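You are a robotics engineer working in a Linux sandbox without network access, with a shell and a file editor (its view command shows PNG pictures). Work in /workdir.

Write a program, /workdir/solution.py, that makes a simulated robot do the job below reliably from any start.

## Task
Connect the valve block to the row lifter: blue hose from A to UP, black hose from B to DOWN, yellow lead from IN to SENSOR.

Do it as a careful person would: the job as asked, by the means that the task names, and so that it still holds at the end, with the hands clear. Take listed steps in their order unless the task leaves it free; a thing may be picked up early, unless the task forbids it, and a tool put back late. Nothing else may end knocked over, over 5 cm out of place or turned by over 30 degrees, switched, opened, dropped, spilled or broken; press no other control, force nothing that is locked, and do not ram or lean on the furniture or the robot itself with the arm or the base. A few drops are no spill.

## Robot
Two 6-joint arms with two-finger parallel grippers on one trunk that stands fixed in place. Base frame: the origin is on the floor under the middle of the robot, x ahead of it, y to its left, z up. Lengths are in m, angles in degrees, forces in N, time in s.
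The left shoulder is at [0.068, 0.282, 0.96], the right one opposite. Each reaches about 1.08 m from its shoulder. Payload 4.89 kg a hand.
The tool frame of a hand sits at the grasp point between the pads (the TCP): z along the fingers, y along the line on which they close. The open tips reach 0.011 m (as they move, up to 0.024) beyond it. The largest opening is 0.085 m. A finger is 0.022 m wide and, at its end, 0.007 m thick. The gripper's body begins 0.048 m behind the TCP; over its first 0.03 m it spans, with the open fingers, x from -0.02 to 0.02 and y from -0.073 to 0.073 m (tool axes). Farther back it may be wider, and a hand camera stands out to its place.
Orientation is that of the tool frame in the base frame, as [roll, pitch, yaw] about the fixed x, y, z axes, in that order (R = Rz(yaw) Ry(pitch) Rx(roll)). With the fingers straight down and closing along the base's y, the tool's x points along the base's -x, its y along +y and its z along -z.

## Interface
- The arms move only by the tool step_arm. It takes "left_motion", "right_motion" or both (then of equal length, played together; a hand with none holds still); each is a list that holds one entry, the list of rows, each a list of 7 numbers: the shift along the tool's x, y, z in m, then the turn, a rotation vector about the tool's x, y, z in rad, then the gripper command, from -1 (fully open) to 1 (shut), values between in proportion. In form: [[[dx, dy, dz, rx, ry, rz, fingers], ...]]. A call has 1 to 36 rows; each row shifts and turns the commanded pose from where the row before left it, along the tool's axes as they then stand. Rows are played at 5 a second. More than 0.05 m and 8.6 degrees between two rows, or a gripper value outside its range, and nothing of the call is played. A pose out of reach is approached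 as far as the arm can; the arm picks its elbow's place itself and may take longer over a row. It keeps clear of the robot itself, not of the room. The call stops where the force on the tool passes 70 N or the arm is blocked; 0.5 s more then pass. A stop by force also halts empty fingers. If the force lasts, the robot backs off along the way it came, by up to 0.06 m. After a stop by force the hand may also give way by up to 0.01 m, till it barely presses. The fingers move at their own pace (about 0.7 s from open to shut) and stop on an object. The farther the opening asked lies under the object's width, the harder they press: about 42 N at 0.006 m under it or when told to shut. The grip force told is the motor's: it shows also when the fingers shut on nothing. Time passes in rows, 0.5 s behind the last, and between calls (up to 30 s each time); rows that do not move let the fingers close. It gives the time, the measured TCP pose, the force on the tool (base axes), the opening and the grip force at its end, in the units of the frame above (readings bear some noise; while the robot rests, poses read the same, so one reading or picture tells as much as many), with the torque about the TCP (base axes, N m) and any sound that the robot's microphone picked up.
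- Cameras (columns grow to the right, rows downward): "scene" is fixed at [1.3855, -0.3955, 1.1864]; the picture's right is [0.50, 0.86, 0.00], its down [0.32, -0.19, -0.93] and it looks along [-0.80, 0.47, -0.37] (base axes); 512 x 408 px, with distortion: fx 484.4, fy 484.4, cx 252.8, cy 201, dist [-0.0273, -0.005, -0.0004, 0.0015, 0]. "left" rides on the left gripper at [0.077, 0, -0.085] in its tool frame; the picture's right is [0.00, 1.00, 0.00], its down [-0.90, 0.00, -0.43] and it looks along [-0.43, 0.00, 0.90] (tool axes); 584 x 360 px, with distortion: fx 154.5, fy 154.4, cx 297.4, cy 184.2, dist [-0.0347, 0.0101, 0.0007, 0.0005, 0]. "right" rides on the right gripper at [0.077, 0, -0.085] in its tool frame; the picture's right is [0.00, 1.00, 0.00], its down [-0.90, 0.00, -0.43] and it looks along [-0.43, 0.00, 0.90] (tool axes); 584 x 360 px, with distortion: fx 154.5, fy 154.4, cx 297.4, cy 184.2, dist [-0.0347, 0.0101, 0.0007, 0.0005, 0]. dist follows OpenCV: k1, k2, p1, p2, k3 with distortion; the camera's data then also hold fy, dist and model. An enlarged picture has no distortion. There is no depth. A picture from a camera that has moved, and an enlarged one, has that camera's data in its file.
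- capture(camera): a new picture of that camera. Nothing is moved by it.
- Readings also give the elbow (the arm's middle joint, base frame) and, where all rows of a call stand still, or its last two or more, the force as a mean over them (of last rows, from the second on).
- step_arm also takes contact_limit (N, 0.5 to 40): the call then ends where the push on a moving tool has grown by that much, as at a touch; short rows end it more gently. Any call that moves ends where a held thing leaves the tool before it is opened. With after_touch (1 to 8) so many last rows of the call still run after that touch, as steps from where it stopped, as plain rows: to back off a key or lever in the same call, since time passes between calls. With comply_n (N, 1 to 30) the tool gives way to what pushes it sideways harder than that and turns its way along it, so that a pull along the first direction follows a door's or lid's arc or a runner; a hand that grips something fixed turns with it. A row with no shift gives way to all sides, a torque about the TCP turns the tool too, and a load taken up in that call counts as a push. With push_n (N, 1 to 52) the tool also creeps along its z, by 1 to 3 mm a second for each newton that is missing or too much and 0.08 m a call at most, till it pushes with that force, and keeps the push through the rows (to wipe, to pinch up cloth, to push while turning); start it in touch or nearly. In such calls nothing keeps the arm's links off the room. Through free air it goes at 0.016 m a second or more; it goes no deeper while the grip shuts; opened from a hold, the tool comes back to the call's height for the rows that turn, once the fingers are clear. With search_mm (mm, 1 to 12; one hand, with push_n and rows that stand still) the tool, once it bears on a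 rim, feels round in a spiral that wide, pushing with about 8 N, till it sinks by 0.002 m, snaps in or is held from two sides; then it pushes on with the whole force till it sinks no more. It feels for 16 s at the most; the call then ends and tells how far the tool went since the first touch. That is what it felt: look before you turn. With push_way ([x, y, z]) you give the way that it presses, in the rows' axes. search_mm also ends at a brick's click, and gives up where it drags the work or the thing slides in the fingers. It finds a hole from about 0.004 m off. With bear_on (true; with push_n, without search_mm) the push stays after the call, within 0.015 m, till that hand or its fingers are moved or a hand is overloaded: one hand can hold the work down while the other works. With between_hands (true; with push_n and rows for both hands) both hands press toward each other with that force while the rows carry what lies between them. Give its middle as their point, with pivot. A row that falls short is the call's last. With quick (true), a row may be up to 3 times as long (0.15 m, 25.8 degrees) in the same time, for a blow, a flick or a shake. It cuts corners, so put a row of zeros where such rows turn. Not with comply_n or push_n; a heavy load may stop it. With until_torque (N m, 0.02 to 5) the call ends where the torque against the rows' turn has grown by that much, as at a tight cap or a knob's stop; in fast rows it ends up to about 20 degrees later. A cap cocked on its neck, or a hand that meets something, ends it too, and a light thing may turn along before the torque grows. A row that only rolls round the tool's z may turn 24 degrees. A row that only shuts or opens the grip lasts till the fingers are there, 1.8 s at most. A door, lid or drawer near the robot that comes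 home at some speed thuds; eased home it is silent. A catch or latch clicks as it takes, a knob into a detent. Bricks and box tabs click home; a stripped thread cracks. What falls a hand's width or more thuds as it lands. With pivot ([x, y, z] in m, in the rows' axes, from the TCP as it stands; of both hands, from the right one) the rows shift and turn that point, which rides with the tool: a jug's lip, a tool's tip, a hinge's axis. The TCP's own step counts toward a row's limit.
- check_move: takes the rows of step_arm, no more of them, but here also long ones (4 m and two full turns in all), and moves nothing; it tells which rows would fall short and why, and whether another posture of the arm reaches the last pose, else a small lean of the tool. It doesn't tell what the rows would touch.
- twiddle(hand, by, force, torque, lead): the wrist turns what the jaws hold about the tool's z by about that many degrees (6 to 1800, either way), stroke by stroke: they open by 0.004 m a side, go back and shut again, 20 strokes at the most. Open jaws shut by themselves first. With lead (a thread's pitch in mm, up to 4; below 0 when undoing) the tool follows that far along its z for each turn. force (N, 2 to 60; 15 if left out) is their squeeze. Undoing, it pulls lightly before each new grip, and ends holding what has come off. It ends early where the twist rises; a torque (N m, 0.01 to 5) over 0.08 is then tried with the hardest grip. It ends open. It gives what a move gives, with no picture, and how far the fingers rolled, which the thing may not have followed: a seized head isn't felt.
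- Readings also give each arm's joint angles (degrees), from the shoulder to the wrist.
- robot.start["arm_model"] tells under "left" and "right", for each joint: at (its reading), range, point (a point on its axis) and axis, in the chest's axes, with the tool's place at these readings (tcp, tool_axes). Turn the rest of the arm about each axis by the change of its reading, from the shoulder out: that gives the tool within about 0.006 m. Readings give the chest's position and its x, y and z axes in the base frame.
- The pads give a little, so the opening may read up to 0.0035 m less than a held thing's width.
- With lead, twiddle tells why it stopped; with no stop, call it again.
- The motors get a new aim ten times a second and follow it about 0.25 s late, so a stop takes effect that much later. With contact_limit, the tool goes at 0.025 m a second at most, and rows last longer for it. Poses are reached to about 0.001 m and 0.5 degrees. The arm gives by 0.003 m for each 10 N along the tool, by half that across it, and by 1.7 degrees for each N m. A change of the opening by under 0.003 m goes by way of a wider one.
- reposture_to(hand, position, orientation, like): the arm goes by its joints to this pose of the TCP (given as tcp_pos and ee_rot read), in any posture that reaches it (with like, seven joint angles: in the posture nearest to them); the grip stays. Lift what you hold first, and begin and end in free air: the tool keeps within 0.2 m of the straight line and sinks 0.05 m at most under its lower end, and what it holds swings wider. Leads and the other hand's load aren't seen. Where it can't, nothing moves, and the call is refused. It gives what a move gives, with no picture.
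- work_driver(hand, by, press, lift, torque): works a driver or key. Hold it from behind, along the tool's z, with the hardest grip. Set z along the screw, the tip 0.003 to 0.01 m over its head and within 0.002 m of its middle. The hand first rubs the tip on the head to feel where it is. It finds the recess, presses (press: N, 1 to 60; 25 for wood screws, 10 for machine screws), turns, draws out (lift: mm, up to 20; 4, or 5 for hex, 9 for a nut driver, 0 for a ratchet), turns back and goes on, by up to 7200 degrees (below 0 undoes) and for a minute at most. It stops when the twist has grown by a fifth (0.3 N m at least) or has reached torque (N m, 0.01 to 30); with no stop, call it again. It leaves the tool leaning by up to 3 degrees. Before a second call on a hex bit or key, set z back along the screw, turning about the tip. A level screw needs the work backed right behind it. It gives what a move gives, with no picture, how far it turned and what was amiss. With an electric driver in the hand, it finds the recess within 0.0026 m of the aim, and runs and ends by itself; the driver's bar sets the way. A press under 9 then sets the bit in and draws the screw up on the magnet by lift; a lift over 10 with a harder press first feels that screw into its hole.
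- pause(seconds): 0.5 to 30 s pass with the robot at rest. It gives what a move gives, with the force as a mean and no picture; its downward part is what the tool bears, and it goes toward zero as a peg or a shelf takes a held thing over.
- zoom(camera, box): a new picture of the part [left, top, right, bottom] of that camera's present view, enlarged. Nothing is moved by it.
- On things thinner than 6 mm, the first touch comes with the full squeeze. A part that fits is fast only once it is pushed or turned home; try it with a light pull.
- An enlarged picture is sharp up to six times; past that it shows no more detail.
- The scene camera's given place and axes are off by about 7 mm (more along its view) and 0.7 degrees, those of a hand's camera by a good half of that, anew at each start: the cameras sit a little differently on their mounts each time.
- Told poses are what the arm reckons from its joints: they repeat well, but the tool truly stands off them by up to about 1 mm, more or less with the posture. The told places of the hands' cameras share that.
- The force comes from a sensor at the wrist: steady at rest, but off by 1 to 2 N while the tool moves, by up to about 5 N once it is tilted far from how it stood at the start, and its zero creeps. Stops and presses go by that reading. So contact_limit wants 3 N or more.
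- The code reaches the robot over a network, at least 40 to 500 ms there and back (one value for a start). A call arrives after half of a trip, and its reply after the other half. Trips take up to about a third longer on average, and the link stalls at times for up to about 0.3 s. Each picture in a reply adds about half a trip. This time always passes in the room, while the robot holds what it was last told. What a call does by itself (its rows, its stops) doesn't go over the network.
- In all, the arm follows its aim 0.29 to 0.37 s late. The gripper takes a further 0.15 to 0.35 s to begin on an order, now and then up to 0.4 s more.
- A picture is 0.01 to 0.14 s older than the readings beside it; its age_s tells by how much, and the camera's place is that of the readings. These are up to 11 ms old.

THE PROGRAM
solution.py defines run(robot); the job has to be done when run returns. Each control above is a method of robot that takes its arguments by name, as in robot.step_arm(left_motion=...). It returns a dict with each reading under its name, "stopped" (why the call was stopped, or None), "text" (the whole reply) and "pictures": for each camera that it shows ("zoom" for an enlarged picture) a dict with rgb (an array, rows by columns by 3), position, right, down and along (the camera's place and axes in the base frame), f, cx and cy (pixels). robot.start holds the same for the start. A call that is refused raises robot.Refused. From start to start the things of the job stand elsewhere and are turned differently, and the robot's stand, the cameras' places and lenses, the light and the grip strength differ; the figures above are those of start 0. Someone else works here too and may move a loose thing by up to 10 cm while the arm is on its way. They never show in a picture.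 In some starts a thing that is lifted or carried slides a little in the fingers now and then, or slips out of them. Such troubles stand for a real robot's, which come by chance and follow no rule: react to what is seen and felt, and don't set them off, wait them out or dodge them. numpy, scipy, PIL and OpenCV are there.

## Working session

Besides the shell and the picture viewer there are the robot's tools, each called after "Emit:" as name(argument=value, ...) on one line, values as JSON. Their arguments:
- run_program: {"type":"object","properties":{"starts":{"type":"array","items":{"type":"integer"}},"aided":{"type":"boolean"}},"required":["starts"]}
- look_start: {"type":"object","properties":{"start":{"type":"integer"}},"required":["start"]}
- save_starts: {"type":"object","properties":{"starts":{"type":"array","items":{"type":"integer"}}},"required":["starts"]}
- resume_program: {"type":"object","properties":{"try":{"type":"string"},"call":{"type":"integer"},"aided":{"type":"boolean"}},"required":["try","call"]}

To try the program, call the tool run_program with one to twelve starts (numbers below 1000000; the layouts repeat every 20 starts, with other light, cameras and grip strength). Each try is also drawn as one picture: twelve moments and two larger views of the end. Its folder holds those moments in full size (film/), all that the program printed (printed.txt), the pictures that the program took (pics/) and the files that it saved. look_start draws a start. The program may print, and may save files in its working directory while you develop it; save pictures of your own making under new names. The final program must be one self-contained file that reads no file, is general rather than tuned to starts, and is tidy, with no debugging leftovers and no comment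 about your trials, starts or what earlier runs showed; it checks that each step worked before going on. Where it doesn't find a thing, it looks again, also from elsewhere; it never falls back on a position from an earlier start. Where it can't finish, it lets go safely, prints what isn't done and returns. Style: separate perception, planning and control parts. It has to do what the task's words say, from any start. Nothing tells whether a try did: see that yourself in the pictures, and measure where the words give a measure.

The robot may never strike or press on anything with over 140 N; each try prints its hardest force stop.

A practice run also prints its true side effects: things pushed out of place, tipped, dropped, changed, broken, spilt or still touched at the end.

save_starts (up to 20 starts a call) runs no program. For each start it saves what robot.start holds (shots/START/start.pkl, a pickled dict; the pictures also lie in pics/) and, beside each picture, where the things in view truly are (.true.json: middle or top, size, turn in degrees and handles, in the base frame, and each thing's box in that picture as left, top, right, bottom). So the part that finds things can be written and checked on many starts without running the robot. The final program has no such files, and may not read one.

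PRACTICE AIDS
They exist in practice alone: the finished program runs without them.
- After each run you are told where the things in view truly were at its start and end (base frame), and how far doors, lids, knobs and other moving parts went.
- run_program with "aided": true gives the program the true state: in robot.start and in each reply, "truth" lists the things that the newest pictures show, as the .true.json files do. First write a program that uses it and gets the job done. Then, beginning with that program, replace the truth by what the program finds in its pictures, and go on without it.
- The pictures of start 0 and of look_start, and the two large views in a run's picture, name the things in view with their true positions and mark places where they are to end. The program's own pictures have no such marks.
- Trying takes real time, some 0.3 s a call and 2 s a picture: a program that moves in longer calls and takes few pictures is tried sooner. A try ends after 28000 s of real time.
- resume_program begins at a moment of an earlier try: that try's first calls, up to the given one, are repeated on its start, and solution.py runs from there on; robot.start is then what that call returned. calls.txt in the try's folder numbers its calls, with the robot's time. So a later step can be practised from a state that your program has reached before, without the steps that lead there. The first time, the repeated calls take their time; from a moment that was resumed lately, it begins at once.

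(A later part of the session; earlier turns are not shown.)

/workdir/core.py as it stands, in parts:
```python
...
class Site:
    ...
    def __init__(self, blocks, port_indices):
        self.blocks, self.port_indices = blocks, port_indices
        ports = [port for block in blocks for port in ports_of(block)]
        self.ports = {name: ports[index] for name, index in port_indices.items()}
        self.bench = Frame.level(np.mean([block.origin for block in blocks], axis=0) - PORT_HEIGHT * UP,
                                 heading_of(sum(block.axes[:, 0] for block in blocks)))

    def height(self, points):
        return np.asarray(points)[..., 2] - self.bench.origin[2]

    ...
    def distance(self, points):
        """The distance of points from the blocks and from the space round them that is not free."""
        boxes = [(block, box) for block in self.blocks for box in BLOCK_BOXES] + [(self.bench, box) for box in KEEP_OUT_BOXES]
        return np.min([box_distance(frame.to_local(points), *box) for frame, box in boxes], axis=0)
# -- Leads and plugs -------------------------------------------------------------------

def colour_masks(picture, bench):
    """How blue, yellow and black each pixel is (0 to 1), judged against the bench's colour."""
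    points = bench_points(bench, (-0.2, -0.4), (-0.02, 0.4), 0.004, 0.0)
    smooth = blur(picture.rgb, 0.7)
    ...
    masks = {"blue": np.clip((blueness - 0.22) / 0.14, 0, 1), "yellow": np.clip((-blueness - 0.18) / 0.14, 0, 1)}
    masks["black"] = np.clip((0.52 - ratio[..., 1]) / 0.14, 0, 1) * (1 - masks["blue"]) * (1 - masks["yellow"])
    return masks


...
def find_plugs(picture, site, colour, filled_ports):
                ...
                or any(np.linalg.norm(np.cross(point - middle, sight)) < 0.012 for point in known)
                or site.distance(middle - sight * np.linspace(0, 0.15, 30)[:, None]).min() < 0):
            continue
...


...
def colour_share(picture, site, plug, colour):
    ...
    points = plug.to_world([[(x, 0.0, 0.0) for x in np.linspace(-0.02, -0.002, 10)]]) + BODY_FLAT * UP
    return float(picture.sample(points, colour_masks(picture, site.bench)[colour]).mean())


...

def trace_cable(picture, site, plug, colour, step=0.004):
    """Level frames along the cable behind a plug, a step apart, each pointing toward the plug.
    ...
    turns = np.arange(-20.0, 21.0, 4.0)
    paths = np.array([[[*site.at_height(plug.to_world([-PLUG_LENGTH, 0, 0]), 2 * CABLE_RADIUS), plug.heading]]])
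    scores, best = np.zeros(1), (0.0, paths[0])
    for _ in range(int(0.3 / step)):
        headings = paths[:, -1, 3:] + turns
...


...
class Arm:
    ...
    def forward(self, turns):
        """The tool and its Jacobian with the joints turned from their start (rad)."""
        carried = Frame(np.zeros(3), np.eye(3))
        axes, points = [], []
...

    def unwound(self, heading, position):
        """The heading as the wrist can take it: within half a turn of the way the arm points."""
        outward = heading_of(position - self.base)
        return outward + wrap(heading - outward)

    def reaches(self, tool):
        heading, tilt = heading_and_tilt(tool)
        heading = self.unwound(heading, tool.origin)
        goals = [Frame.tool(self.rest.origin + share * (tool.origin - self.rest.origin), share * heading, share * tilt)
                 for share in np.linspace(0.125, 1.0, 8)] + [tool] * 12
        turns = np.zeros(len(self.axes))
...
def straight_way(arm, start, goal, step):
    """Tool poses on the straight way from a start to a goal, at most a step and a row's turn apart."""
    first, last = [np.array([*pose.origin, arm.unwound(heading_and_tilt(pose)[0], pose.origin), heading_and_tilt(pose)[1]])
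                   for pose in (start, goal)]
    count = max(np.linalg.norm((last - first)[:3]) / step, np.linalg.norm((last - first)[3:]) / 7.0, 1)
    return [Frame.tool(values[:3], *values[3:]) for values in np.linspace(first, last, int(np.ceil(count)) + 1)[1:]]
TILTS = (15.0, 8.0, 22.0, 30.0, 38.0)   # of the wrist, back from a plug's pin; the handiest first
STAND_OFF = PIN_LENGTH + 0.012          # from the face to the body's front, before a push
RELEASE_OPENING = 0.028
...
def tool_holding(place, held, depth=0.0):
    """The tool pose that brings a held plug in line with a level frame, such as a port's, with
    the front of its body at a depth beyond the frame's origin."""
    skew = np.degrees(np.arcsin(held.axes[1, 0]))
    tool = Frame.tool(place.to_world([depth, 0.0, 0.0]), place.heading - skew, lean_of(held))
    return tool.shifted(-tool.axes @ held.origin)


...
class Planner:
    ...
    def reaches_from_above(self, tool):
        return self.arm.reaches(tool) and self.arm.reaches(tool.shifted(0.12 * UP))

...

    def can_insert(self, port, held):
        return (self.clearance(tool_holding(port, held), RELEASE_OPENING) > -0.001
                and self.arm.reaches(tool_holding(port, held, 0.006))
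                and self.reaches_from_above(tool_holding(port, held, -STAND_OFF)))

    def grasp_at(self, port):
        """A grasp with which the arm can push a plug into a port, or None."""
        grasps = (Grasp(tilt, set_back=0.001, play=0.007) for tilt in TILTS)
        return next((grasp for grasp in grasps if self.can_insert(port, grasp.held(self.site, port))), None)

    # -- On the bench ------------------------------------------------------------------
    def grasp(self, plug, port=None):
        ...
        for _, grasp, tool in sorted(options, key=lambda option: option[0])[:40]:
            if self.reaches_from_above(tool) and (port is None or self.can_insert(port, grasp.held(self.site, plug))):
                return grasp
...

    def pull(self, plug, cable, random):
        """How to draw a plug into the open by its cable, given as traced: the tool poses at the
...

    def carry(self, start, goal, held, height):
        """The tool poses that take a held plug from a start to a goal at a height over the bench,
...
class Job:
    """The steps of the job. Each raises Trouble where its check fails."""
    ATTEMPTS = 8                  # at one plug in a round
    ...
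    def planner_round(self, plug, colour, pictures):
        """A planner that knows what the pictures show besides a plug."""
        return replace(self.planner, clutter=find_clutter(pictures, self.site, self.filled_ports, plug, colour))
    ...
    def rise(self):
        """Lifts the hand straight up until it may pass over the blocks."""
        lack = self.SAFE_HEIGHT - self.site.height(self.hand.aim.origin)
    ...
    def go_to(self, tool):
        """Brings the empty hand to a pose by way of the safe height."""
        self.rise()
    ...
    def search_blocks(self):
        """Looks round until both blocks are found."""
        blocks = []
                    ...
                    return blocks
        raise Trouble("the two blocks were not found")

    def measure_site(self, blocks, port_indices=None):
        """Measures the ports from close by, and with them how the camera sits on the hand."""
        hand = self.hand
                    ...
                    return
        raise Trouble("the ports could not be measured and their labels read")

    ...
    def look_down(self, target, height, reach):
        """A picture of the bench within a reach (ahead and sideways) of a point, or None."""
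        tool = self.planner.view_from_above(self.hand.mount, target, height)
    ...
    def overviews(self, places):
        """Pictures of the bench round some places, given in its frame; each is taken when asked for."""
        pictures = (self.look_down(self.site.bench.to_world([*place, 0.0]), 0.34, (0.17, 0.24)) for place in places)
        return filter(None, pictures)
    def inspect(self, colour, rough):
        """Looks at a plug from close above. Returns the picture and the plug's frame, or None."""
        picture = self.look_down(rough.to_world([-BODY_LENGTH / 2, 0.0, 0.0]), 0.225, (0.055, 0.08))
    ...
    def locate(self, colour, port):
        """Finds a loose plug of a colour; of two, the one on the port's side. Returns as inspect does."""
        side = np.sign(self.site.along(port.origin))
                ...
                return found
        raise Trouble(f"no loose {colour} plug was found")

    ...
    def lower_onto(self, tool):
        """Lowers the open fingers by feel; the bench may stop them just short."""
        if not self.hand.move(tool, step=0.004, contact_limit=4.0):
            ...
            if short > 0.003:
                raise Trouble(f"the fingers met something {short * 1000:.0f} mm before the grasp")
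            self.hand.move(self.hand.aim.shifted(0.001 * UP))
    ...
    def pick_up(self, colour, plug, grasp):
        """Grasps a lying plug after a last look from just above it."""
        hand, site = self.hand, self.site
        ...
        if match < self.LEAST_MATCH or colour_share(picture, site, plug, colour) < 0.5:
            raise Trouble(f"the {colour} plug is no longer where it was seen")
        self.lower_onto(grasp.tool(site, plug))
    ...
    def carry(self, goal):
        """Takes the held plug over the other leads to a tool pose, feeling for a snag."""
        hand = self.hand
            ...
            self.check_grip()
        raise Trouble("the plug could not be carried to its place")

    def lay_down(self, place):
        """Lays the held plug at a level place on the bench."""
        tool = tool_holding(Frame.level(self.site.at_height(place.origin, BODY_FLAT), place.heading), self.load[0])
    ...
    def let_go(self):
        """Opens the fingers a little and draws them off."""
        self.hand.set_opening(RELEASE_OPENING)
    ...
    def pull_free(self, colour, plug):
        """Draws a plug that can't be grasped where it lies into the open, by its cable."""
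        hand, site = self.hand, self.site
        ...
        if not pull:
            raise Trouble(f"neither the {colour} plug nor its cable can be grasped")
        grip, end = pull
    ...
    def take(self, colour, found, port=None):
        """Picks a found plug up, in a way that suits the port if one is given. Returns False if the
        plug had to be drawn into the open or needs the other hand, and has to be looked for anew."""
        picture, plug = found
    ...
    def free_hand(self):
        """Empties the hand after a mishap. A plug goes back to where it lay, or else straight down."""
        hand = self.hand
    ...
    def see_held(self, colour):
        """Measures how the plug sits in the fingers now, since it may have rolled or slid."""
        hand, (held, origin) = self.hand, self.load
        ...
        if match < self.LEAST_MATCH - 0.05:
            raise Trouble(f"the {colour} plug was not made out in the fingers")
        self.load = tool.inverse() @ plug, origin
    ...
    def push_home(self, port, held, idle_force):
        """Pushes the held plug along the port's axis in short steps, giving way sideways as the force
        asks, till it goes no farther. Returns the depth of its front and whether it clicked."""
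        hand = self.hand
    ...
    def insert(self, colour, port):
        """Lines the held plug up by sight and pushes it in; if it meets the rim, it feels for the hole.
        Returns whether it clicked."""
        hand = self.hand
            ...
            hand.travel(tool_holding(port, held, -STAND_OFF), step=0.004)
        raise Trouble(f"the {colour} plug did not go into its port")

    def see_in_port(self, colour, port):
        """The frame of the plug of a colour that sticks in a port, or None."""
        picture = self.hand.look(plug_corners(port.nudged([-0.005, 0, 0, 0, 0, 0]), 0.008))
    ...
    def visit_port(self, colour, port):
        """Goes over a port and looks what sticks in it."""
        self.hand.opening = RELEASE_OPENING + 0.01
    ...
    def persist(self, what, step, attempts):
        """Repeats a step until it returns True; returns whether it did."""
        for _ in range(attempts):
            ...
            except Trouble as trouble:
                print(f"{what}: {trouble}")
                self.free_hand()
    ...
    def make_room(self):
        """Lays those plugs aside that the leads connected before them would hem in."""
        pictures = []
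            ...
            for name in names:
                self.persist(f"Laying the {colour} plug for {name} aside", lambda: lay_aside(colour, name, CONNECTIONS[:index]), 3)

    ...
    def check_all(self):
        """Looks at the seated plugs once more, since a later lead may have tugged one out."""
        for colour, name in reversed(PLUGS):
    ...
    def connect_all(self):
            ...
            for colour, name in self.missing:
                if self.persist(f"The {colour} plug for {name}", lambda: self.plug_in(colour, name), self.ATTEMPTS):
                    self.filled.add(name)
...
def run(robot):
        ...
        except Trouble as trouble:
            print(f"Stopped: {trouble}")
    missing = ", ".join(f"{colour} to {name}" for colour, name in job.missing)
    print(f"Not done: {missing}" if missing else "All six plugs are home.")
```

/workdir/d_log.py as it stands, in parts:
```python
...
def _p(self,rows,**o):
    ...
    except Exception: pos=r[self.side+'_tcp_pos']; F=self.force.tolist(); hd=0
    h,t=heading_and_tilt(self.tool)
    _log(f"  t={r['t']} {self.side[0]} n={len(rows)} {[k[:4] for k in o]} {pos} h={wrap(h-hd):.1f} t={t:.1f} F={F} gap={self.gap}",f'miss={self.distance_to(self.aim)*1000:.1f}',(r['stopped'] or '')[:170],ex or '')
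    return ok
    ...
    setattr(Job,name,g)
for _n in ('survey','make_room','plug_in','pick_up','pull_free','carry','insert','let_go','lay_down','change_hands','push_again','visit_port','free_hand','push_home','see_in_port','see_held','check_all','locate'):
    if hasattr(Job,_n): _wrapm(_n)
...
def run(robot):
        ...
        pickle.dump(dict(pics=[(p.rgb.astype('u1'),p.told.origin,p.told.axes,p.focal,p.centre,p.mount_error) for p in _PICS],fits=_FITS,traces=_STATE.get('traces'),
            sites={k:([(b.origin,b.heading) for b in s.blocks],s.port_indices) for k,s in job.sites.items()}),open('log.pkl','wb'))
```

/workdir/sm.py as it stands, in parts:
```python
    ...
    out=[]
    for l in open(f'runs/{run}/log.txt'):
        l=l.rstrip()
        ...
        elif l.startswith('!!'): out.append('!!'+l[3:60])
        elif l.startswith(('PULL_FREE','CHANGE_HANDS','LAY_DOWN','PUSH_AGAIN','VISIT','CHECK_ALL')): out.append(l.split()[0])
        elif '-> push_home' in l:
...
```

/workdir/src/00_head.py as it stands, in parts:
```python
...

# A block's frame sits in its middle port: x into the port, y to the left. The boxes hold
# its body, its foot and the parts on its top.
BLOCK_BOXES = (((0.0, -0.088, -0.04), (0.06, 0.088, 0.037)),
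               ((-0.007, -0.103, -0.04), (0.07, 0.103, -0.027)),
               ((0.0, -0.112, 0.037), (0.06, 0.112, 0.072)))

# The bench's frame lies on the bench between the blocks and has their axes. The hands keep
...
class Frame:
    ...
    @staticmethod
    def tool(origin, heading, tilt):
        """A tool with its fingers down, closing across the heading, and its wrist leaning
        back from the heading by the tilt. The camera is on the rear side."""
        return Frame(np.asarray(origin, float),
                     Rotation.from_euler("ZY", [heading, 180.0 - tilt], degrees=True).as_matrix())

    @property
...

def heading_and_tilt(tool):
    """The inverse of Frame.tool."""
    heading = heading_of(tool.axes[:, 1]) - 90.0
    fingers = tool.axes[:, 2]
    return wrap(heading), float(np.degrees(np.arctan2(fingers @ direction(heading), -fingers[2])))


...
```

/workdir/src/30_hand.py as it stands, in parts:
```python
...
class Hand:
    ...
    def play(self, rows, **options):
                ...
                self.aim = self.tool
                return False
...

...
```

```bash
cd /workdir && cp -r src src_v2 && cp core.py core_v2.py && python3 - <<'EOF'
def sub(path,a,b,n=1):
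    s=open(path).read(); assert s.count(a)==n,(path,a,s.count(a)); open(path,'w').write(s.replace(a,b))
D='src/00_head.py'; B='src/11_blocks.py'; P='src/12_plugs.py'; A='src/20_arm.py'; L='src/21_plan.py'; H='src/30_hand.py'; J='src/31_job.py'
# ---- shapes
sub(D,'''# A block's frame sits in its middle port: x into the port, y to the left. The boxes hold
# its body, its foot and the parts on its top.
BLOCK_BOXES = (((0.0, -0.088, -0.04), (0.06, 0.088, 0.037)),
               ((-0.007, -0.103, -0.04), (0.07, 0.103, -0.027)),
               ((0.0, -0.112, 0.037), (0.06, 0.112, 0.072)))
''','''# A block's frame sits in its middle port: x into the port, y to the left. The boxes hold
# its body, its foot and the parts on its top.
BLOCK_BOXES = (((0.0, -0.088, -0.04), (0.06, 0.088, 0.037)), ((-0.007, -0.103, -0.04), (0.07, 0.103, -0.027)))
VALVE_TOP_BOX = ((0.0, -0.075, 0.037), (0.06, 0.075, 0.072))
LIFTER_TOP_BOX = ((0.0, -0.112, 0.037), (0.06, 0.112, 0.072))
''')
sub(D,'''    def tool(origin, heading, tilt):
        """A tool with its fingers down, closing across the heading, and its wrist leaning
        back from the heading by the tilt. The camera is on the rear side."""
        return Frame(np.asarray(origin, float),
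                     Rotation.from_euler("ZY", [heading, 180.0 - tilt], degrees=True).as_matrix())
''','''    def tool(origin, heading, tilt, roll=0.0):
        """A tool with its fingers down, closing across the heading. Its wrist leans back from
        the heading by the tilt and to the right by the roll. The camera is on the rear side."""
        return Frame(np.asarray(origin, float),
                     Rotation.from_euler("ZXY", [heading, roll, 180.0 - tilt], degrees=True).as_matrix())
''')
sub(D,'''def heading_and_tilt(tool):
    """The inverse of Frame.tool."""
    heading = heading_of(tool.axes[:, 1]) - 90.0
    fingers = tool.axes[:, 2]
    return wrap(heading), float(np.degrees(np.arctan2(fingers @ direction(heading), -fingers[2])))
''','''def tool_angles(tool):
    """A tool's heading, tilt and roll, as Frame.tool takes them."""
    heading, roll, pitch = Rotation.from_matrix(tool.axes).as_euler("ZXY", degrees=True)
    return heading, wrap(180.0 - pitch), roll
''')
sub(B,'''        self.blocks, self.port_indices = blocks, port_indices
''','''        self.blocks, self.port_indices = blocks, port_indices
''')
sub(B,'''heading_of(sum(block.axes[:, 0] for block in blocks)))
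''','''heading_of(sum(block.axes[:, 0] for block in blocks)))
        self.boxes = [(block, box) for block in blocks for box in BLOCK_BOXES] + [(self.bench, box) for box in KEEP_OUT_BOXES]
        self.boxes += [(blocks[port_indices["A"] // 3], VALVE_TOP_BOX), (blocks[port_indices["UP"] // 3], LIFTER_TOP_BOX)]
''')
sub(B,'''        boxes = [(block, box) for block in self.blocks for box in BLOCK_BOXES] + [(self.bench, box) for box in KEEP_OUT_BOXES]
        return np.min([box_distance(frame.to_local(points), *box) for frame, box in boxes], axis=0)
''','''        return np.min([box_distance(frame.to_local(points), *box) for frame, box in self.boxes], axis=0)


''')
# ---- colours
sub(P,'''def colour_masks(picture, bench):
    """How blue, yellow and black each pixel is (0 to 1), judged against the bench's colour."""
''','''def colour_masks(picture, bench, over_bench=True):
    """How blue, yellow and black each pixel is (0 to 1), judged against the bench's colour.
    Black is less warm than a shadow on the bench; so is the floor, which is left out."""
''')
sub(P,'''    masks["black"] = np.clip((0.52 - ratio[..., 1]) / 0.14, 0, 1) * (1 - masks["blue"]) * (1 - masks["yellow"])
    return masks
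''','''    darkness = 0.5 + 2 * np.clip(blueness, 0, 0.08) - ratio[..., 1]
    masks["black"] = np.clip(darkness / 0.14, 0, 1) * (1 - masks["blue"]) * (1 - masks["yellow"])
    if over_bench:
        masks["black"] *= convex_cover((np.abs(blueness) < 0.035) & (ratio[..., 1] > 0.55))
    return masks


def convex_cover(mask):
    """The convex hull of a mask's larger patches, as a mask."""
    cover = np.zeros(mask.shape, np.uint8)
    patches = cv2.findNonZero((blur(mask.astype(np.float32), 2.5) > 0.8).astype(np.uint8))
    if patches is not None:
        cv2.fillConvexPoly(cover, cv2.convexHull(patches), 1)
    return cv2.dilate(cover, np.ones((5, 5), np.uint8))
''')
sub(P,"np.linspace(0, 0.15, 30)[:, None]","np.linspace(0.015, 0.15, 30)[:, None]")
sub(P,"colour_masks(picture, site.bench)[colour]).mean())","colour_masks(picture, site.bench, over_bench=False)[colour]).mean())")
sub(P,'''def trace_cable(picture, site, plug, colour, step=0.004):''','''def trace_cable(picture, site, plug, colour, length=0.3, step=0.004):''')
sub(P,'''    paths = np.array([[[*site.at_height(plug.to_world([-PLUG_LENGTH, 0, 0]), 2 * CABLE_RADIUS), plug.heading]]])
''','''    boot = plug.to_world([-PLUG_LENGTH, 0.0, 0.0])
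    sight = boot - picture.camera.origin
    paths = np.array([[[*(boot + sight * (2 * CABLE_RADIUS - site.height(boot)) / sight[2]), plug.heading]]])
''')
sub(P,"range(int(0.3 / step))","range(int(length / step))")
# ---- arm
sub(A,'''        heading, tilt = heading_and_tilt(tool)
        heading = self.unwound(heading, tool.origin)
        goals = [Frame.tool(self.rest.origin + share * (tool.origin - self.rest.origin), share * heading, share * tilt)
''','''        angles = self.unwound_angles(tool)
        goals = [Frame.tool(self.rest.origin + share * (tool.origin - self.rest.origin), *(share * angles))
''')
sub(A,'''    def unwound(self, heading, position):
        """The heading as the wrist can take it: within half a turn of the way the arm points."""
        outward = heading_of(position - self.base)
        return outward + wrap(heading - outward)
''','''    def unwound_angles(self, tool):
        """A tool's angles as the wrist can take them: heading within half a turn of the way the arm points."""
        heading, tilt, roll = tool_angles(tool)
        outward = heading_of(tool.origin - self.base)
        return np.array([outward + wrap(heading - outward), tilt, roll])
''')
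sub(A,'''        return False



def''','''        return False


def''')
sub(A,"carried = Frame(np.zeros(3), np.eye(3))","carried = ROOM")
sub(A,'''    first, last = [np.array([*pose.origin, arm.unwound(heading_and_tilt(pose)[0], pose.origin), heading_and_tilt(pose)[1]])
                   for pose in (start, goal)]
''','''    first, last = [np.concatenate([pose.origin, arm.unwound_angles(pose)]) for pose in (start, goal)]
''')
# ---- planner
sub(L,'''STAND_OFF =''','''ROLLS = (0.0, 8.0, -8.0, 16.0, -16.0, 24.0, -24.0)     # about a port's axis, to lengthen the reach
SAFE_HEIGHT = 0.135                     # of the TCP over the bench: the fingers pass over the blocks
STAND_OFF =''')
sub(L,'''    """The tool pose that brings a held plug in line with a level frame, such as a port's, with
    the front of its body at a depth beyond the frame's origin."""
    skew = np.degrees(np.arcsin(held.axes[1, 0]))
    tool = Frame.tool(place.to_world([depth, 0.0, 0.0]), place.heading - skew, lean_of(held))
    return tool.shifted(-tool.axes @ held.origin)
''','''    """The tool pose that brings a held plug in line with a frame, such as a port's, with
    the front of its body at a depth beyond the frame's origin."""
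    tool = Frame.tool([depth, 0.0, 0.0], -np.degrees(np.arcsin(held.axes[1, 0])), lean_of(held))
    return place @ tool.shifted(-tool.axes @ held.origin)
''')
sub(L,"self.arm.reaches(tool.shifted(0.12 * UP))","self.arm.reaches(Frame(self.site.at_height(tool.origin, SAFE_HEIGHT + 0.015), tool.axes))")
sub(L,'''    def can_insert(self, port, held):
        return (self.clearance(tool_holding(port, held), RELEASE_OPENING) > -0.001
                and self.arm.reaches(tool_holding(port, held, 0.006))
                and self.reaches_from_above(tool_holding(port, held, -STAND_OFF)))

    def grasp_at(self, port):
        """A grasp with which the arm can push a plug into a port, or None."""
        grasps = (Grasp(tilt, set_back=0.001, play=0.007) for tilt in TILTS)
        return next((grasp for grasp in grasps if self.can_insert(port, grasp.held(self.site, port))), None)
''','''    def way_in(self, port, held):
        """The port's frame, rolled as far as the arm needs to push a held plug in, or None."""
        for roll in ROLLS:
            way = port.nudged([0.0, 0.0, 0.0, np.radians(roll), 0.0, 0.0])
            if (self.clearance(tool_holding(way, held), RELEASE_OPENING) > -0.001
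                    and self.arm.reaches(tool_holding(way, held, 0.015))
                    and self.reaches_from_above(tool_holding(way, held, -STAND_OFF))):
                return way
        return None

    def hold_at(self, port):
        """A hold on a plug that sticks in a port: the way in and the plug's frame in the tool's, or None."""
        for tilt in TILTS:
            held = Grasp(tilt, set_back=0.001).held(self.site, port)
            if way := self.way_in(port, held):
                return way, held
        return None

    def ports_in_reach(self):
        return sum(self.hold_at(port) is not None for port in self.site.ports.values())
''')
sub(L,"self.can_insert(port, grasp.held(self.site, plug))","self.way_in(port, grasp.held(self.site, plug))")
s=open(L).read().replace('heading_and_tilt','tool_angles'); open(L,'w').write(s)
i=s.index('    def pull(self'); j=s.index('    def carry(self')
s=s[:i]+'''    def cable_grips(self, cable):
        """Tool poses that pinch a traced cable, each with the cable's length up to the plug."""
        spacing = np.linalg.norm(cable[1].origin - cable[0].origin)
        for index in range(4, len(cable) - 2, 2):
            for twist, tilt in product((0.0, 20.0, -20.0), (5.0, 20.0, 35.0)):
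                middle = Frame.level(self.site.at_height(cable[index].origin, 0.0), cable[index].heading + twist)
                grip = tool_for_corner(middle.to_world([-FINGER_HALF_WIDTH * np.cos(np.radians(tilt)), 0.0, 0.0]),
                                       middle.heading, tilt, 2 * CABLE_RADIUS)
                if (self.clutter_under(grip, CABLE_OPENING, 0.002)[1] <= 2 and self.room(grip, CABLE_OPENING) > 0.004
                        and self.reaches_from_above(grip)):
                    yield grip, index * spacing
                    break

    def pull(self, plug, cable, random):
        """How to draw a plug into the open by its cable, given as traced: the tool poses at the
        grip and at the end of the pull, or None. The choice varies from call to call."""
        site, points = self.site, self.clutter.points
        line = np.array([frame.origin for frame in cable])
        on_line = np.linalg.norm(points[:, None, :2] - line[None, :, :2], axis=-1).min(axis=1) < 0.006
        others = replace(self, clutter=self.clutter.only(~(on_line & self.clutter.own)))
        boot = site.at_height(plug.to_world([-PLUG_LENGTH, 0.0, 0.0]), BODY_FLAT)
        options = []
        for (grip, length), turn, travel in product(islice(others.cable_grips(cable), 0, 15, 3), np.arange(-90.0, 91.0, 15.0),
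                                                    (0.04, 0.07, 0.1, 0.14, 0.18, 0.22)):
            heading = heading_of(boot - grip.origin) + turn
            drawn = Frame.level(boot - (travel - PLUG_LENGTH) * direction(heading), heading)
            end = tool_for_corner(site.at_height(boot - (travel + length + FINGER_HALF_WIDTH) * direction(heading), 0.012),
                                  heading, tool_angles(grip)[1], 2 * CABLE_RADIUS)
            snags = site.distance(np.linspace(boot, drawn.origin, 12)[2:]).min() < BODY_CORNER
            if box_distance(site.bench.to_local(end.origin), *WORK_AREA) < 0.06:
                options.append((min(others.crowding(drawn), 8.0) + 3 * snags + travel / 0.12 + length / 0.1 + abs(turn) / 60
                                + random.uniform(0.0, 1.0), grip, end))
        for _, grip, end in sorted(options, key=lambda option: option[0]):
            way = straight_way(self.arm, grip.shifted(0.012 * UP), end, 0.015)
            if (all(self.clearance(tool, CABLE_OPENING) > 0.004 and others.clutter_under(tool, 0.0, 0.0)[0] <= 2 for tool in way)
                    and self.reaches_from_above(end)):
                return grip, end
        return None

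'''+s[j:]
open(L,'w').write(s)
EOF
cat > src/31_job.py <<'EOF'
class Job:
    """The steps of the job. Each raises Trouble where its check fails."""
    ATTEMPTS = 10                 # at one plug in a round
    ROUNDS = 2                    # of plugging in what is missing and checking it all
    CARRY_HEIGHTS = (0.075, 0.125)  # of a carried plug: over the seated plugs, and over the blocks
    SEARCH_HEIGHT = 1.08          # of the TCP over the floor, while the bench is unknown
    LEAST_MATCH = 0.28            # of a plug's edges with a picture
    PUSHES = (16.0, 21.0)         # the usual push on a plug, and the hardest
    GIVE = np.array([0.00022, 0.00013, 0.00022])     # m for each N: into a port, across it, upward

    def __init__(self, robot):
        self.hand, self.other_hand = Hand(robot, "right"), Hand(robot, "left")
        self.site = None
        self.tried = set()        # names of the ports that a plug was brought to
        self.filled = set()       # names of the ports whose plug is home
        self.load = None          # the plug in the fingers: its frame in the tool's, and where it lay
        self.missed_grasps = 0    # in a row
        self.random = np.random.default_rng(0)

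    @property
    def filled_ports(self):
        return [self.site.ports[name] for name in self.filled]

    @property
    def missing(self):
        return [(colour, name) for colour, name in PLUGS if name not in self.filled]

    @property
    def planner(self):
        return Planner(self.hand.arm, self.site, self.filled_ports)

    def planner_round(self, plug, colour, pictures):
        """A planner that knows what the pictures show besides a plug."""
        return replace(self.planner, clutter=find_clutter(pictures, self.site, self.filled_ports, plug, colour))

    def seated_end(self, colour):
        """The port that holds an end of a lead, or None."""
        return next((self.site.ports[name] for lead, name in PLUGS if lead == colour and name in self.filled), None)

    # -- Getting about -----------------------------------------------------------------

    def rise(self):
        """Lifts the hand straight up until it may pass over the blocks."""
        lack = SAFE_HEIGHT - self.site.height(self.hand.aim.origin)
        if lack > 0.002:
            self.hand.travel(self.hand.aim.shifted(lack * UP), step=0.025)

    def go_to(self, tool):
        """Brings the empty hand to a pose by way of the safe height."""
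        self.rise()
        lack = SAFE_HEIGHT - self.site.height(tool.origin)
        self.hand.travel(*([tool.shifted(lack * UP)] if lack > 0.002 else []), tool)

    def hover(self):
        """Takes the hand to a place high over the bench, in front of the blocks."""
        place = self.site.bench.to_world([-0.2, 0.0, 0.33])
        self.go_to(Frame.tool(place, heading_of(place - self.hand.arm.base), 0.0))

    def park_other_hand(self):
        """Takes the idle hand up and back, out of the way."""
        base = self.other_hand.arm.base
        self.other_hand.travel(Frame.tool(base + [0.34, -0.14 * np.sign(base[1]), 0.46], 0.0, 0.0))

    # -- The blocks --------------------------------------------------------------------

    def survey(self):
        """Finds and measures the ports, and settles on the hand that reaches them best."""
        self.park_other_hand()
        self.measure_site(self.search_blocks())
        if replace(self.planner, arm=self.other_hand.arm).ports_in_reach() > self.planner.ports_in_reach():
            self.hover()
            self.hand, self.other_hand = self.other_hand, self.hand
            self.park_other_hand()
            self.hover()
            self.measure_site(self.site.blocks)

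    def search_blocks(self):
        """Looks round until both blocks are found."""
        blocks = []

        def viewpoints():
            for x, y, heading in ((0.5, -0.1, 45), (0.62, -0.12, 90), (0.45, -0.05, 0), (0.45, 0.05, -45), (0.45, -0.3, 20)):
                yield Frame.tool([x, y, self.SEARCH_HEIGHT], heading, 10.0)
                for sideways in (-0.16, 0.16) if blocks else ():
                    place = blocks[0].to_world([-0.2, sideways, 0.0])
                    yield Frame.tool([place[0], place[1], self.SEARCH_HEIGHT], blocks[0].heading, 15.0)

        size = np.array(self.hand.lens["rgb"].shape[1::-1])
        for tool in filter(self.hand.arm.reaches, viewpoints()):
            self.hand.travel(tool)
            for left in (0.25, 0.04, 0.46):
                for block in find_blocks(self.hand.zoom(size * [left, 0.17], size * [left + 0.5, 0.67])):
                    if all(np.linalg.norm(block.origin - other.origin) > 0.1 for other in blocks):
                        blocks.append(block)
                if len(blocks) == 2:
                    return blocks
        raise Trouble("the two blocks were not found")

    def measure_site(self, blocks):
        """Measures the ports from close by, and with them how the camera sits on the hand."""
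        hand = self.hand
        outline = face_points(grid([-0.095, 0.095], [-0.045, 0.05]))
        sightings = []
        for round_number in range(3):
            for block in blocks:
                for tool in calibration_views(hand.arm, hand.mount, block.shifted(0.015 * round_number * UP)):
                    hand.travel(tool)
                    sightings += sight_holes(hand.look(block.to_world(outline)), blocks)
            counts = [sum(sighting[1] == index for sighting in sightings) for index in range(len(blocks))]
            if min(counts) >= 5 and sum(counts) >= 14:
                mount_error, measured, misfit = adjust_blocks_and_mount(sightings, blocks)
                port_indices = read_port_names(sightings)
                if misfit < 0.0006 and port_indices:
                    hand.mount_error = mount_error
                    self.site = Site(measured, port_indices)
                    return
        raise Trouble("the ports could not be measured and their labels read")

    # -- Finding a plug ----------------------------------------------------------------

    def look_down(self, target, height, reach):
        """A picture of the bench within a reach (ahead and sideways) of a point, or None."""
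        tool = self.planner.view_from_above(self.hand.mount, target, height)
        if tool is None:
            return None
        self.rise()
        self.hand.opening = FULL_OPENING
        self.go_to(tool)
        corners = [(ahead * reach[0], sideways * reach[1], 0.0) for ahead in (-1, 1) for sideways in (-1, 1)]
        return self.hand.look(Frame.level(self.site.at_height(target, 0.0), tool_angles(tool)[0]).to_world(corners))

    def overviews(self, places):
        """Pictures of the bench round some places, given in its frame; each is taken when asked
        for, and never twice from the very same spot."""
        targets = (self.site.bench.to_world([*(place + self.random.uniform(-0.015, 0.015, 2)), 0.0]) for place in places)
        return filter(None, (self.look_down(target, 0.34, (0.17, 0.24)) for target in targets))

    def inspect(self, colour, rough):
        """Looks at a plug from close above. Returns the picture and the plug's frame, or None."""
        picture = self.look_down(rough.to_world([-BODY_LENGTH / 2, 0.0, 0.0]), 0.225, (0.055, 0.08))
        for guess in find_plugs(picture, self.site, colour, self.filled_ports) if picture else ():
            match, plug = fit_plug(picture, colour, guess, [0.002, 0.002, 0.002, 0.12, 0.06, 0.08],
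                                   [0.005, 0.005, 0.002, 0.2, 0.1, 0.2])
            if match > self.LEAST_MATCH:
                return picture, plug
        return None

    def locate(self, colour, port):
        """Finds a loose plug of a colour; of two, the one on the port's side. Returns as inspect does."""
        side = np.sign(self.site.along(port.origin))
        places = [(-0.09, 0.2 * side), (-0.09, -0.2 * side), (-0.13, 0.0), (-0.03, 0.33 * side), (-0.2, 0.1 * side), (-0.03, 0.08 * side)]
        later = []
        for count, picture in enumerate(self.overviews(places), 1):
            later += find_plugs(picture, self.site, colour, self.filled_ports)
            later.sort(key=lambda rough: side * self.site.along(rough.origin))
            while later and (self.seated_end(colour) or side * self.site.along(later[-1].origin) > (0.1 if count == 1 else -0.06)):
                if found := self.inspect(colour, later.pop()):
                    return found
        return next(filter(None, (self.inspect(colour, rough) for rough in reversed(later))), None)

    def follow_lead(self, colour):
        """Follows a lead from its seated end to where the other plug has to be; returns that frame."""
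        seated = self.seated_end(colour)
        middle = self.site.bench.to_world([-0.1, 0.0, 0.0]) + [*self.random.uniform(-0.04, 0.04, 2), 0.0]
        picture = seated and self.look_down(middle, 0.36, (0.2, 0.38))
        if not picture:
            raise Trouble(f"no loose {colour} plug was found")
        end = trace_cable(picture, self.site, seated, colour, CABLE_LENGTH)[-1]
        return Frame.level(end.to_world([-PLUG_LENGTH, 0.0, 0.0]), end.heading + 180.0)

    # -- Picking up and laying down ----------------------------------------------------

    def lower_onto(self, tool):
        """Lowers the open fingers by feel; the bench may stop them just short."""
        if not self.hand.move(tool, step=0.004, contact_limit=4.0):
            short = self.hand.distance_to(tool)
            if short > 0.003:
                raise Trouble(f"the fingers met something {short * 1000:.0f} mm before the grasp")
            self.hand.move(self.hand.aim.shifted(0.001 * UP))

    def check_grip(self):
        if not 2 * BODY_FLAT - 0.002 < self.hand.gap < 2 * BODY_CORNER + 0.0012:
            raise Trouble(f"the fingers hold no plug: they stand {self.hand.gap * 1000:.1f} mm apart")

    def pick_up(self, colour, plug, grasp):
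        """Grasps a lying plug after a last look from just above it."""
        hand, site = self.hand, self.site
        hand.opening = grasp.opening
        self.go_to(grasp.tool(site, plug).shifted(0.028 * UP))
        picture = hand.look(plug_corners(plug, 0.006))
        match, plug = fit_plug(picture, colour, plug, [0.002, 0.002, 0.001, 0.05, 0.04, 0.04], [0.004, 0.004, 0.002, 0.15, 0.1, 0.1])
        if match < self.LEAST_MATCH or colour_share(picture, site, plug, colour) < 0.5:
            raise Trouble(f"the {colour} plug is no longer where it was seen")
        self.lower_onto(grasp.tool(site, plug))
        hand.set_opening(0.0)
        self.check_grip()
        held = grasp.held(site, plug)
        short = (hand.tool.origin - grasp.tool(site, plug).origin)[2]
        self.load = held.shifted(-short * hand.tool.axes[2]), plug

    def carry(self, goal):
        """Takes the held plug over the other leads to a tool pose, feeling for a snag."""
        hand = self.hand
        for height in self.CARRY_HEIGHTS:
            way = self.planner.carry(hand.aim, goal, self.load[0], height)
            arrived = way and hand.move(*way, step=0.005, contact_limit=6.0)
            self.check_grip()
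            if arrived:
                return
        raise Trouble("the plug could not be carried to its place")

    def lay_down(self, place):
        """Lays the held plug at a level place on the bench."""
        tool = tool_holding(Frame.level(self.site.at_height(place.origin, BODY_FLAT), place.heading), self.load[0])
        self.carry(tool.shifted(0.012 * UP))
        self.hand.move(tool, step=0.002, contact_limit=4.0)
        self.let_go()

    def let_go(self):
        """Opens the fingers a little and draws them off."""
        self.hand.set_opening(RELEASE_OPENING)
        self.load = None
        self.hand.travel(self.hand.aim.nudged([0.0, 0.0, -0.03, 0.0, 0.0, 0.0]), step=0.015)

    def pull_free(self, colour, plug):
        """Draws a plug that can't be grasped where it lies into the open, by its cable."""
        hand, site = self.hand, self.site
        self.missed_grasps = 0
        picture = self.look_down(plug.to_world([-0.09, 0.0, 0.0]) + [*self.random.uniform(-0.03, 0.03, 2), 0.0], 0.3, (0.16, 0.24))
        cable = trace_cable(picture, site, plug, colour) if picture else []
        pull = len(cable) > 6 and self.planner_round(plug, colour, [picture]).pull(plug, cable, self.random)
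        if not pull:
            raise Trouble(f"neither the {colour} plug nor its cable can be grasped")
        grip, end = pull
        hand.opening = CABLE_OPENING
        self.go_to(grip.shifted(0.015 * UP))
        hand.move(grip.shifted(-0.003 * UP), step=0.002, contact_limit=3.5)
        hand.move(hand.aim.shifted(0.0005 * UP))
        hand.set_opening(0.0)
        if not 0.0012 < hand.gap < 2 * CABLE_RADIUS + 0.001:
            raise Trouble(f"the fingers hold no cable: they stand {hand.gap * 1000:.1f} mm apart")
        hand.move(grip.shifted(0.012 * UP), end, step=0.005, contact_limit=5.0)
        self.let_go()

    def take(self, colour, found, port=None):
        """Picks a found plug up, in a way that suits the port if one is given. Returns False if the
        plug had to be drawn into the open instead, and has to be looked for anew."""
        picture, plug = found
        grasp = self.missed_grasps < 2 and self.planner_round(plug, colour, [picture]).grasp(plug, port)
        if not grasp:
            self.pull_free(colour, plug)
            return False
        self.missed_grasps += 1
        self.pick_up(colour, plug, grasp)
        self.missed_grasps = 0
        return True

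    def free_hand(self):
        """Empties the hand after a mishap. A plug goes back to where it lay, or else straight down."""
        hand = self.hand
        hand.aim = hand.tool
        if self.load and hand.gap > 2 * CABLE_RADIUS:
            try:
                self.lay_down(self.load[1])
            except Trouble:
                hand.move(Frame(self.site.at_height(hand.aim.origin, 0.02), hand.aim.axes), step=0.005, contact_limit=4.0)
        self.load = None
        if hand.opening < RELEASE_OPENING:
            hand.set_opening(RELEASE_OPENING)
        self.rise()

    # -- Plugging in -------------------------------------------------------------------

    def see_held(self, colour):
        """Measures how the plug sits in the fingers now, since it may have rolled or slid."""
        hand, (held, origin) = self.hand, self.load
        self.check_grip()
        picture = hand.look(plug_corners(hand.tool @ held, 0.01))
        tool = picture.told @ hand.mount.inverse()
        upright = tool @ Frame(held.origin * [1, 0, 1], Frame.tool(np.zeros(3), 0.0, lean_of(held)).axes.T)
        roll = np.arccos(np.clip(hand.gap / (2 * BODY_CORNER), BODY_FLAT / BODY_CORNER, 1.0))
        fits = []
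        for sign, wide in ((1, 1), (-1, 1), (1, 4)):
            scale = np.array([wide, 1, wide, 1, wide, 1])
            match, plug = fit_plug(picture, colour, upright.nudged([0, 0, 0, sign * roll, 0, 0]),
                                   scale * [0.0015, 0.0005, 0.0015, 0.12, 0.05, 0.01],
                                   scale * [0.002, 0.002, 0.002, 0.4, 0.05, 0.02], slot=hand.gap - 0.0033)
            fits.append((match - 0.012 * wide, plug))
        match, plug = max(fits, key=lambda fit: fit[0])
        if match < self.LEAST_MATCH - 0.05:
            raise Trouble(f"the {colour} plug was not made out in the fingers")
        self.load = tool.inverse() @ plug, origin
        return self.load[0]

    def way_in(self, port):
        way = self.planner.way_in(port, self.load[0])
        if way is None:
            raise Trouble("the plug sits too badly in the fingers")
        return way

    def push_home(self, port, held, idle_force):
        """Pushes the held plug along the port's axis in short steps, giving way sideways as the force
        asks, till it goes no farther. Returns the depth of its front and whether it clicked."""
        hand = self.hand

        def depth():
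            return port.to_local(hand.tool.to_world(held.origin))[0]

        def press(push):
            felt = (hand.force - idle_force) @ port.axes
            hand.move(hand.aim.shifted(port.axes @ (self.GIVE * (felt + [push, 0.0, 0.0]))), step=0.002)
            return hand.heard_click()

        clicked = False
        for push in self.PUSHES:
            for _ in range(12):
                before = depth()
                clicked |= press(push)
                bearing = (idle_force - hand.force) @ port.axes[:, 0] > 0.8 * push
                if depth() - before < 0.0004 and bearing or depth() > (0.002 if clicked else 0.008):
                    break
            if clicked or not -PIN_LENGTH + 0.002 < depth() < 0.008:
                break
        reached = depth()
        press(1.0)
        return reached, clicked

    def insert(self, colour, port):
        """Lines the held plug up by sight and pushes it in; if it meets the rim, it feels for the hole.
        Returns whether it clicked."""
        hand = self.hand
        for attempt in range(3):
            held = self.see_held(colour)
            way = self.way_in(port)
            hand.travel(tool_holding(way, held, -PIN_LENGTH - 0.003), step=0.008)
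            idle_force = hand.force
            if attempt:
                hand.play([hand.row()] * 3, push_n=12.0, search_mm=5.0, push_way=list(map(float, hand.aim.axes.T @ way.axes[:, 0])))
                hand.aim = hand.tool
            clicked = hand.heard_click()
            depth, clicked_now = self.push_home(way, held, idle_force)
            if clicked or clicked_now or depth > -PIN_LENGTH / 2:
                return clicked or clicked_now
            hand.travel(tool_holding(way, held, -STAND_OFF), step=0.004)
        raise Trouble(f"the {colour} plug did not go into its port")

    def see_in_port(self, colour, port):
        """The frame of the plug of a colour that sticks in a port, or None."""
        picture = self.hand.look(plug_corners(port.nudged([-0.005, 0, 0, 0, 0, 0]), 0.008))
        fits = [fit_plug(picture, colour, port.nudged([-0.003, 0, 0, roll, 0, 0]),
                         [0.004, 0.0006, 0.0008, 0.12, 0.04, 0.02], [0.015, 0.001, 0.0015, 0.4, 0.15, 0.06])
                for roll in (0.0, np.radians(30.0))]
        match, plug = max(fits, key=lambda fit: fit[0])
        return plug if match > self.LEAST_MATCH and colour_share(picture, self.site, plug, colour) > 0.6 else None

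    def hold_at(self, port):
        others = [filled for filled in self.filled_ports if filled is not port]
        hold = replace(self.planner, filled_ports=others).hold_at(port)
        if hold is None:
            raise Trouble("the port is out of reach")
        return hold

    def visit_port(self, colour, port):
        """Goes over a port and looks what sticks in it."""
        tool = tool_holding(*self.hold_at(port))
        self.hand.opening = RELEASE_OPENING + 0.01
        self.go_to(tool.nudged([0.0, 0.0, -0.035, 0.0, 0.0, 0.0]))
        return self.see_in_port(colour, port)

    def push_again(self, port, plug):
        """Takes hold of a plug that sticks in its port and pushes it home."""
        hand = self.hand
        way, held = self.hold_at(port)
        tool = tool_holding(way, held).shifted(plug.to_world([-BODY_LENGTH / 2, 0, 0]) - port.to_world([-BODY_LENGTH / 2, 0, 0]))
        hand.opening = RELEASE_OPENING
        hand.travel(tool.nudged([0.0, 0.0, -0.022, 0.0, 0.0, 0.0]))
        self.lower_onto(tool)
        idle_force = hand.force
        hand.set_opening(0.0)
        self.check_grip()
        self.push_home(way, held, idle_force)

    @staticmethod
    def looks_home(plug, port):
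        return plug is not None and port.to_local(plug.origin)[0] > -0.0012

    # -- The whole ---------------------------------------------------------------------

    def persist(self, what, step, attempts):
        """Repeats a step until it returns True; returns whether it did."""
        self.missed_grasps = 0
        for _ in range(attempts):
            try:
                if step():
                    return True
            except Trouble as trouble:
                print(f"{what}: {trouble}")
                self.free_hand()
        return False

    def make_room(self):
        """Lays those plugs aside that the leads connected before them would hem in."""
        pictures = []

        def lay_aside(colour, name, earlier):
            port = self.site.ports[name]
            pairs = [[self.site.ports[end] for end in ends] for _, *ends in earlier]
            pictures[:] = pictures or self.overviews([(-0.09, 0.25), (-0.09, 0.0), (-0.09, -0.25)])
            side = np.sign(self.site.along(port.origin))
            roughs = [rough for picture in pictures for rough in find_plugs(picture, self.site, colour, [])
                      if side * self.site.along(rough.origin) > 0]
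            if not roughs or not self.planner.foreseeing(pairs).is_hemmed_in(roughs[0], port):
                return True
            place = self.planner_round(roughs[0], colour, pictures).foreseeing(pairs).place_near(port)
            pictures.clear()
            found = place and self.inspect(colour, roughs[0])
            if found and self.take(colour, found):
                self.lay_down(place)
                return True
            return place is None

        for index in range(len(CONNECTIONS) - 1, 0, -1):
            colour, *names = CONNECTIONS[index]
            for name in names:
                self.persist(f"Laying the {colour} plug for {name} aside", lambda: lay_aside(colour, name, CONNECTIONS[:index]), 3)

    def plug_in(self, colour, name):
        """One go at a port. Returns whether its plug is home: it has to look so, and it has to have
        clicked or borne a second push."""
        port = self.site.ports[name]
        if stuck := name in self.tried and self.visit_port(colour, port):
            self.push_again(port, stuck)
            firm = True
        else:
            found = self.locate(colour, port)
            if not found:
                self.pull_free(colour, self.follow_lead(colour))
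            if not (found and self.take(colour, found, port)):
                return False
            self.carry(tool_holding(self.way_in(port), self.load[0], -STAND_OFF))
            self.tried.add(name)
            firm = self.insert(colour, port)
        self.let_go()
        return firm and self.looks_home(self.see_in_port(colour, port), port)

    def check_all(self):
        """Looks at the seated plugs once more, since a later lead may have tugged one out."""
        for colour, name in reversed(PLUGS):
            port = self.site.ports[name]
            if name in self.filled and not self.looks_home(self.visit_port(colour, port), port):
                print(f"The {colour} plug no longer looks home in {name}")
                self.filled.remove(name)

    def connect_all(self):
        for _ in range(self.ROUNDS):
            for colour, name in self.missing:
                if self.persist(f"The {colour} plug for {name}", lambda: self.plug_in(colour, name), self.ATTEMPTS):
                    self.filled.add(name)
            self.check_all()
            if not self.missing:
                return

    def withdraw(self):
        if self.site:
            self.free_hand()
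            self.hover()


def run(robot):
    job = Job(robot)
    for steps in ((job.survey, job.make_room, job.connect_all), (job.withdraw,)):
        try:
            for step in steps:
                step()
        except Trouble as trouble:
            print(f"Stopped: {trouble}")
    missing = ", ".join(f"{colour} to {name}" for colour, name in job.missing)
    print(f"Not done: {missing}" if missing else "All six plugs are home.")
EOF
sed -i "s/h,t=heading_and_tilt(self.tool)/h,t,ro=tool_angles(self.tool)/; s/t={t:.1f} F=/t={t:.1f}{f' roll={ro:.0f}' if abs(ro)>3 else ''} F=/; s/for k,s in job.sites.items()/for k,s in {'right':job.site}.items() if s/; s/'check_all','locate'/'check_all','locate','follow_lead'/" d_log.py
sed -i "s/'VISIT','CHECK_ALL'/'FOLLOW','CHECK_ALL'/" sm.py
./build.sh d_log.py
cat > t10.py <<'EOF'
from t2 import *
import core_v2 as old, glob, time
bad=[]
for run in sorted(glob.glob('runs/01[12]_*')):
    run=run[5:]; pics,fits,sites=loadlog(run); site=sites['right']
    so=old.Site([old.Frame(b.origin,b.axes) for b in site.blocks],site.port_indices)
    seen=set()
    for l in open(f'runs/{run}/log.txt'):
        if l.startswith('   find black'):
            i=int(l.split()[3])
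            if i in seen or i>75: continue
            seen.add(i)
            o=l.count("B(")
            f=find_plugs(pics[i],site,'black',[site.ports[n] for n in PORT_NAMES])
            if len(f)!=o:
                b=[site.bench.inverse()@x for x in f]
                print(run[4:],i,'old',l.split(None,4)[4].strip().replace("'","").replace(",7.5",""),'new',[f'({x.origin[0]*1000:.0f},{x.origin[1]*1000:.0f} h{x.heading:.0f})' for x in b])
EOF
python3 t10.py | cut -c1-170
```

```text
start4 15 old [B(-135,-154 h-55)] new ['(-135,-156 h-55)', '(-182,193 h-105)']
start4 31 old [B(-117,334 h55), B(-168,403 h15)] new ['(-119,332 h55)']
start0 38 old [] new ['(-126,229 h60)']
start0 39 old [B(-139,-264 h-60)] new ['(-138,-266 h-60)', '(-1,-158 h-100)', '(-3,-174 h100)']
start0 40 old [B(-126,227 h60), B(-133,-261 h-50)] new ['(-139,-263 h-60)', '(-126,227 h60)', '(3,-167 h-90)', '(2,221 h90)', '(-3,-168 h-100)']
start0 41 old [] new ['(-124,231 h60)']
start0 42 old [] new ['(-126,229 h60)']
start0 44 old [] new ['(-126,229 h60)']
start0 46 old [] new ['(-125,230 h60)']
start0 51 old [] new ['(-4,174 h100)', '(2,-157 h-90)', '(-2,-174 h100)', '(1,-174 h90)']
start0 52 old [] new ['(-118,236 h40)']
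start0 53 old [B(-118,233 h40), B(-79,98 h-110)] new ['(-119,234 h40)', '(10,-156 h20)', '(3,-168 h-90)', '(-33,-178 h-140)']
start0 55 old [] new ['(-118,234 h40)']
start0 58 old [] new ['(3,-164 h-90)']
start0 59 old [B(-119,233 h40), B(-261,177 h-100), B(-250,117 h-80), B(-78,100 h-110)] new ['(-119,240 h50)']
start0 61 old [B(-264,222 h-100)] new []
start0 63 old [] new ['(2,170 h90)', '(-3,-173 h100)', '(10,-158 h-80)', '(-3,-175 h100)']
start0 64 old [] new ['(-118,236 h40)']
start0 65 old [B(-118,234 h40)] new ['(-118,234 h40)', '(4,-169 h-90)']
start0 66 old [] new ['(-118,236 h40)']
start0 67 old [B(-3,-172 h100), B(-36,-160 h140)] new ['(6,-203 h-50)', '(2,-170 h90)', '(-3,-174 h100)', '(-9,-172 h110)', '(-36,-160 h140)']
start0 69 old [] new ['(3,-164 h-90)', '(-3,-160 h-100)']
start0 70 old [B(-119,234 h40), B(-261,178 h-100), B(-256,118 h-90)] new ['(-119,234 h40)']
start0 71 old [B(-263,221 h-90)] new []
start0 73 old [B(-20,181 h-90)] new ['(10,-155 h-80)', '(-3,173 h100)', '(-2,-158 h-100)', '(2,-173 h90)']
start1 16 old [B(-48,-160 h-55), B(-246,-68 h25)] new ['(-47,-160 h-55)']
start10 14 old [B(2,346 h35), B(-202,399 h5)] new ['(2,346 h35)']
start11 14 old [B(-177,356 h75)] new ['(-176,358 h75)', '(-183,-10 h-85)']
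start11 30 old [B(-170,356 h45), B(-206,398 h-65)] new ['(-171,355 h45)']
start12 19 old [B(-106,245 h75), B(-203,399 h5)] new ['(-106,244 h75)']
start12 21 old [B(-101,-229 h-25), B(-252,-60 h15)] new ['(-102,-229 h-25)']
start13 14 old [B(-116,294 h55), B(-206,400 h5)] new ['(-116,294 h55)']
start2 16 old [B(-39,-139 h-65), B(-247,-59 h15)] new ['(-39,-139 h-65)']
start2 35 old [B(22,334 h45), B(-32,-122 h-35)] new ['(22,334 h45)', '(-31,-124 h-35)', '(-85,124 h-115)']
start2 41 old [B(22,334 h45), B(-32,-122 h-35)] new ['(22,334 h45)', '(-32,-122 h-35)', '(-84,125 h-115)', '(-84,126 h-115)']
start2 44 old [B(21,330 h45), B(-32,-122 h-35)] new ['(21,330 h45)', '(-31,-123 h-35)', '(-84,125 h-115)']
start2 50 old [B(22,334 h45), B(-32,-122 h-35)] new ['(22,334 h45)', '(-32,-122 h-35)', '(-84,126 h-115)']
start2 53 old [B(21,330 h45), B(-32,-122 h-35)] new ['(21,330 h45)', '(-32,-123 h-35)', '(-84,124 h-115)', '(-84,126 h-115)']
start2 56 old [B(23,334 h45), B(-32,-122 h-35)] new ['(23,334 h45)', '(-32,-122 h-35)', '(-84,123 h-115)']
start3 14 old [B(-72,346 h65), B(-204,399 h5)] new ['(-73,345 h65)']
start5 14 old [B(-95,246 h55), B(-170,400 h5)] new ['(-96,246 h55)']
start7 14 old [B(-85,232 h45), B(-201,400 h5)] new ['(-85,231 h45)']
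start8 14 old [B(-99,249 h45), B(-204,400 h5)] new ['(-100,248 h45)']
start9 14 old [B(-36,154 h65), B(-241,401 h175)] new ['(-36,154 h65)']
start9 16 old [B(19,-334 h-45), B(-245,-69 h25)] new ['(19,-334 h-45)']
start9 33 old [B(-39,101 h75), B(-249,355 h5)] new ['(-40,103 h75)']
start9 39 old [B(-35,-276 h-65)] new ['(-35,-276 h-65)', '(-1,-165 h95)']
```

```bash
cd /workdir && cat > t11.py <<'EOF'
from t2 import *
import sys
ims=[]
for a in sys.argv[1:]:
    r,i=a.split(':'); pics,fits,sites=loadlog(r.replace('s','_start')); site=sites['right']; p=pics[int(i)]
    m=colour_masks(p,site.bench)
    im=bgr(p)
    for f in find_plugs(p,site,'black',[]): draw(im,p,f,'black')
    ims+=[im,cv2.cvtColor((255*m['black']).astype('u1'),cv2.COLOR_GRAY2BGR)]
mont(ims,'v/a.png',2,rot=True,scale=.9)
EOF
python3 t11.py 012s0:40 012s2:35 011s4:15
```

```text
(no output)
```

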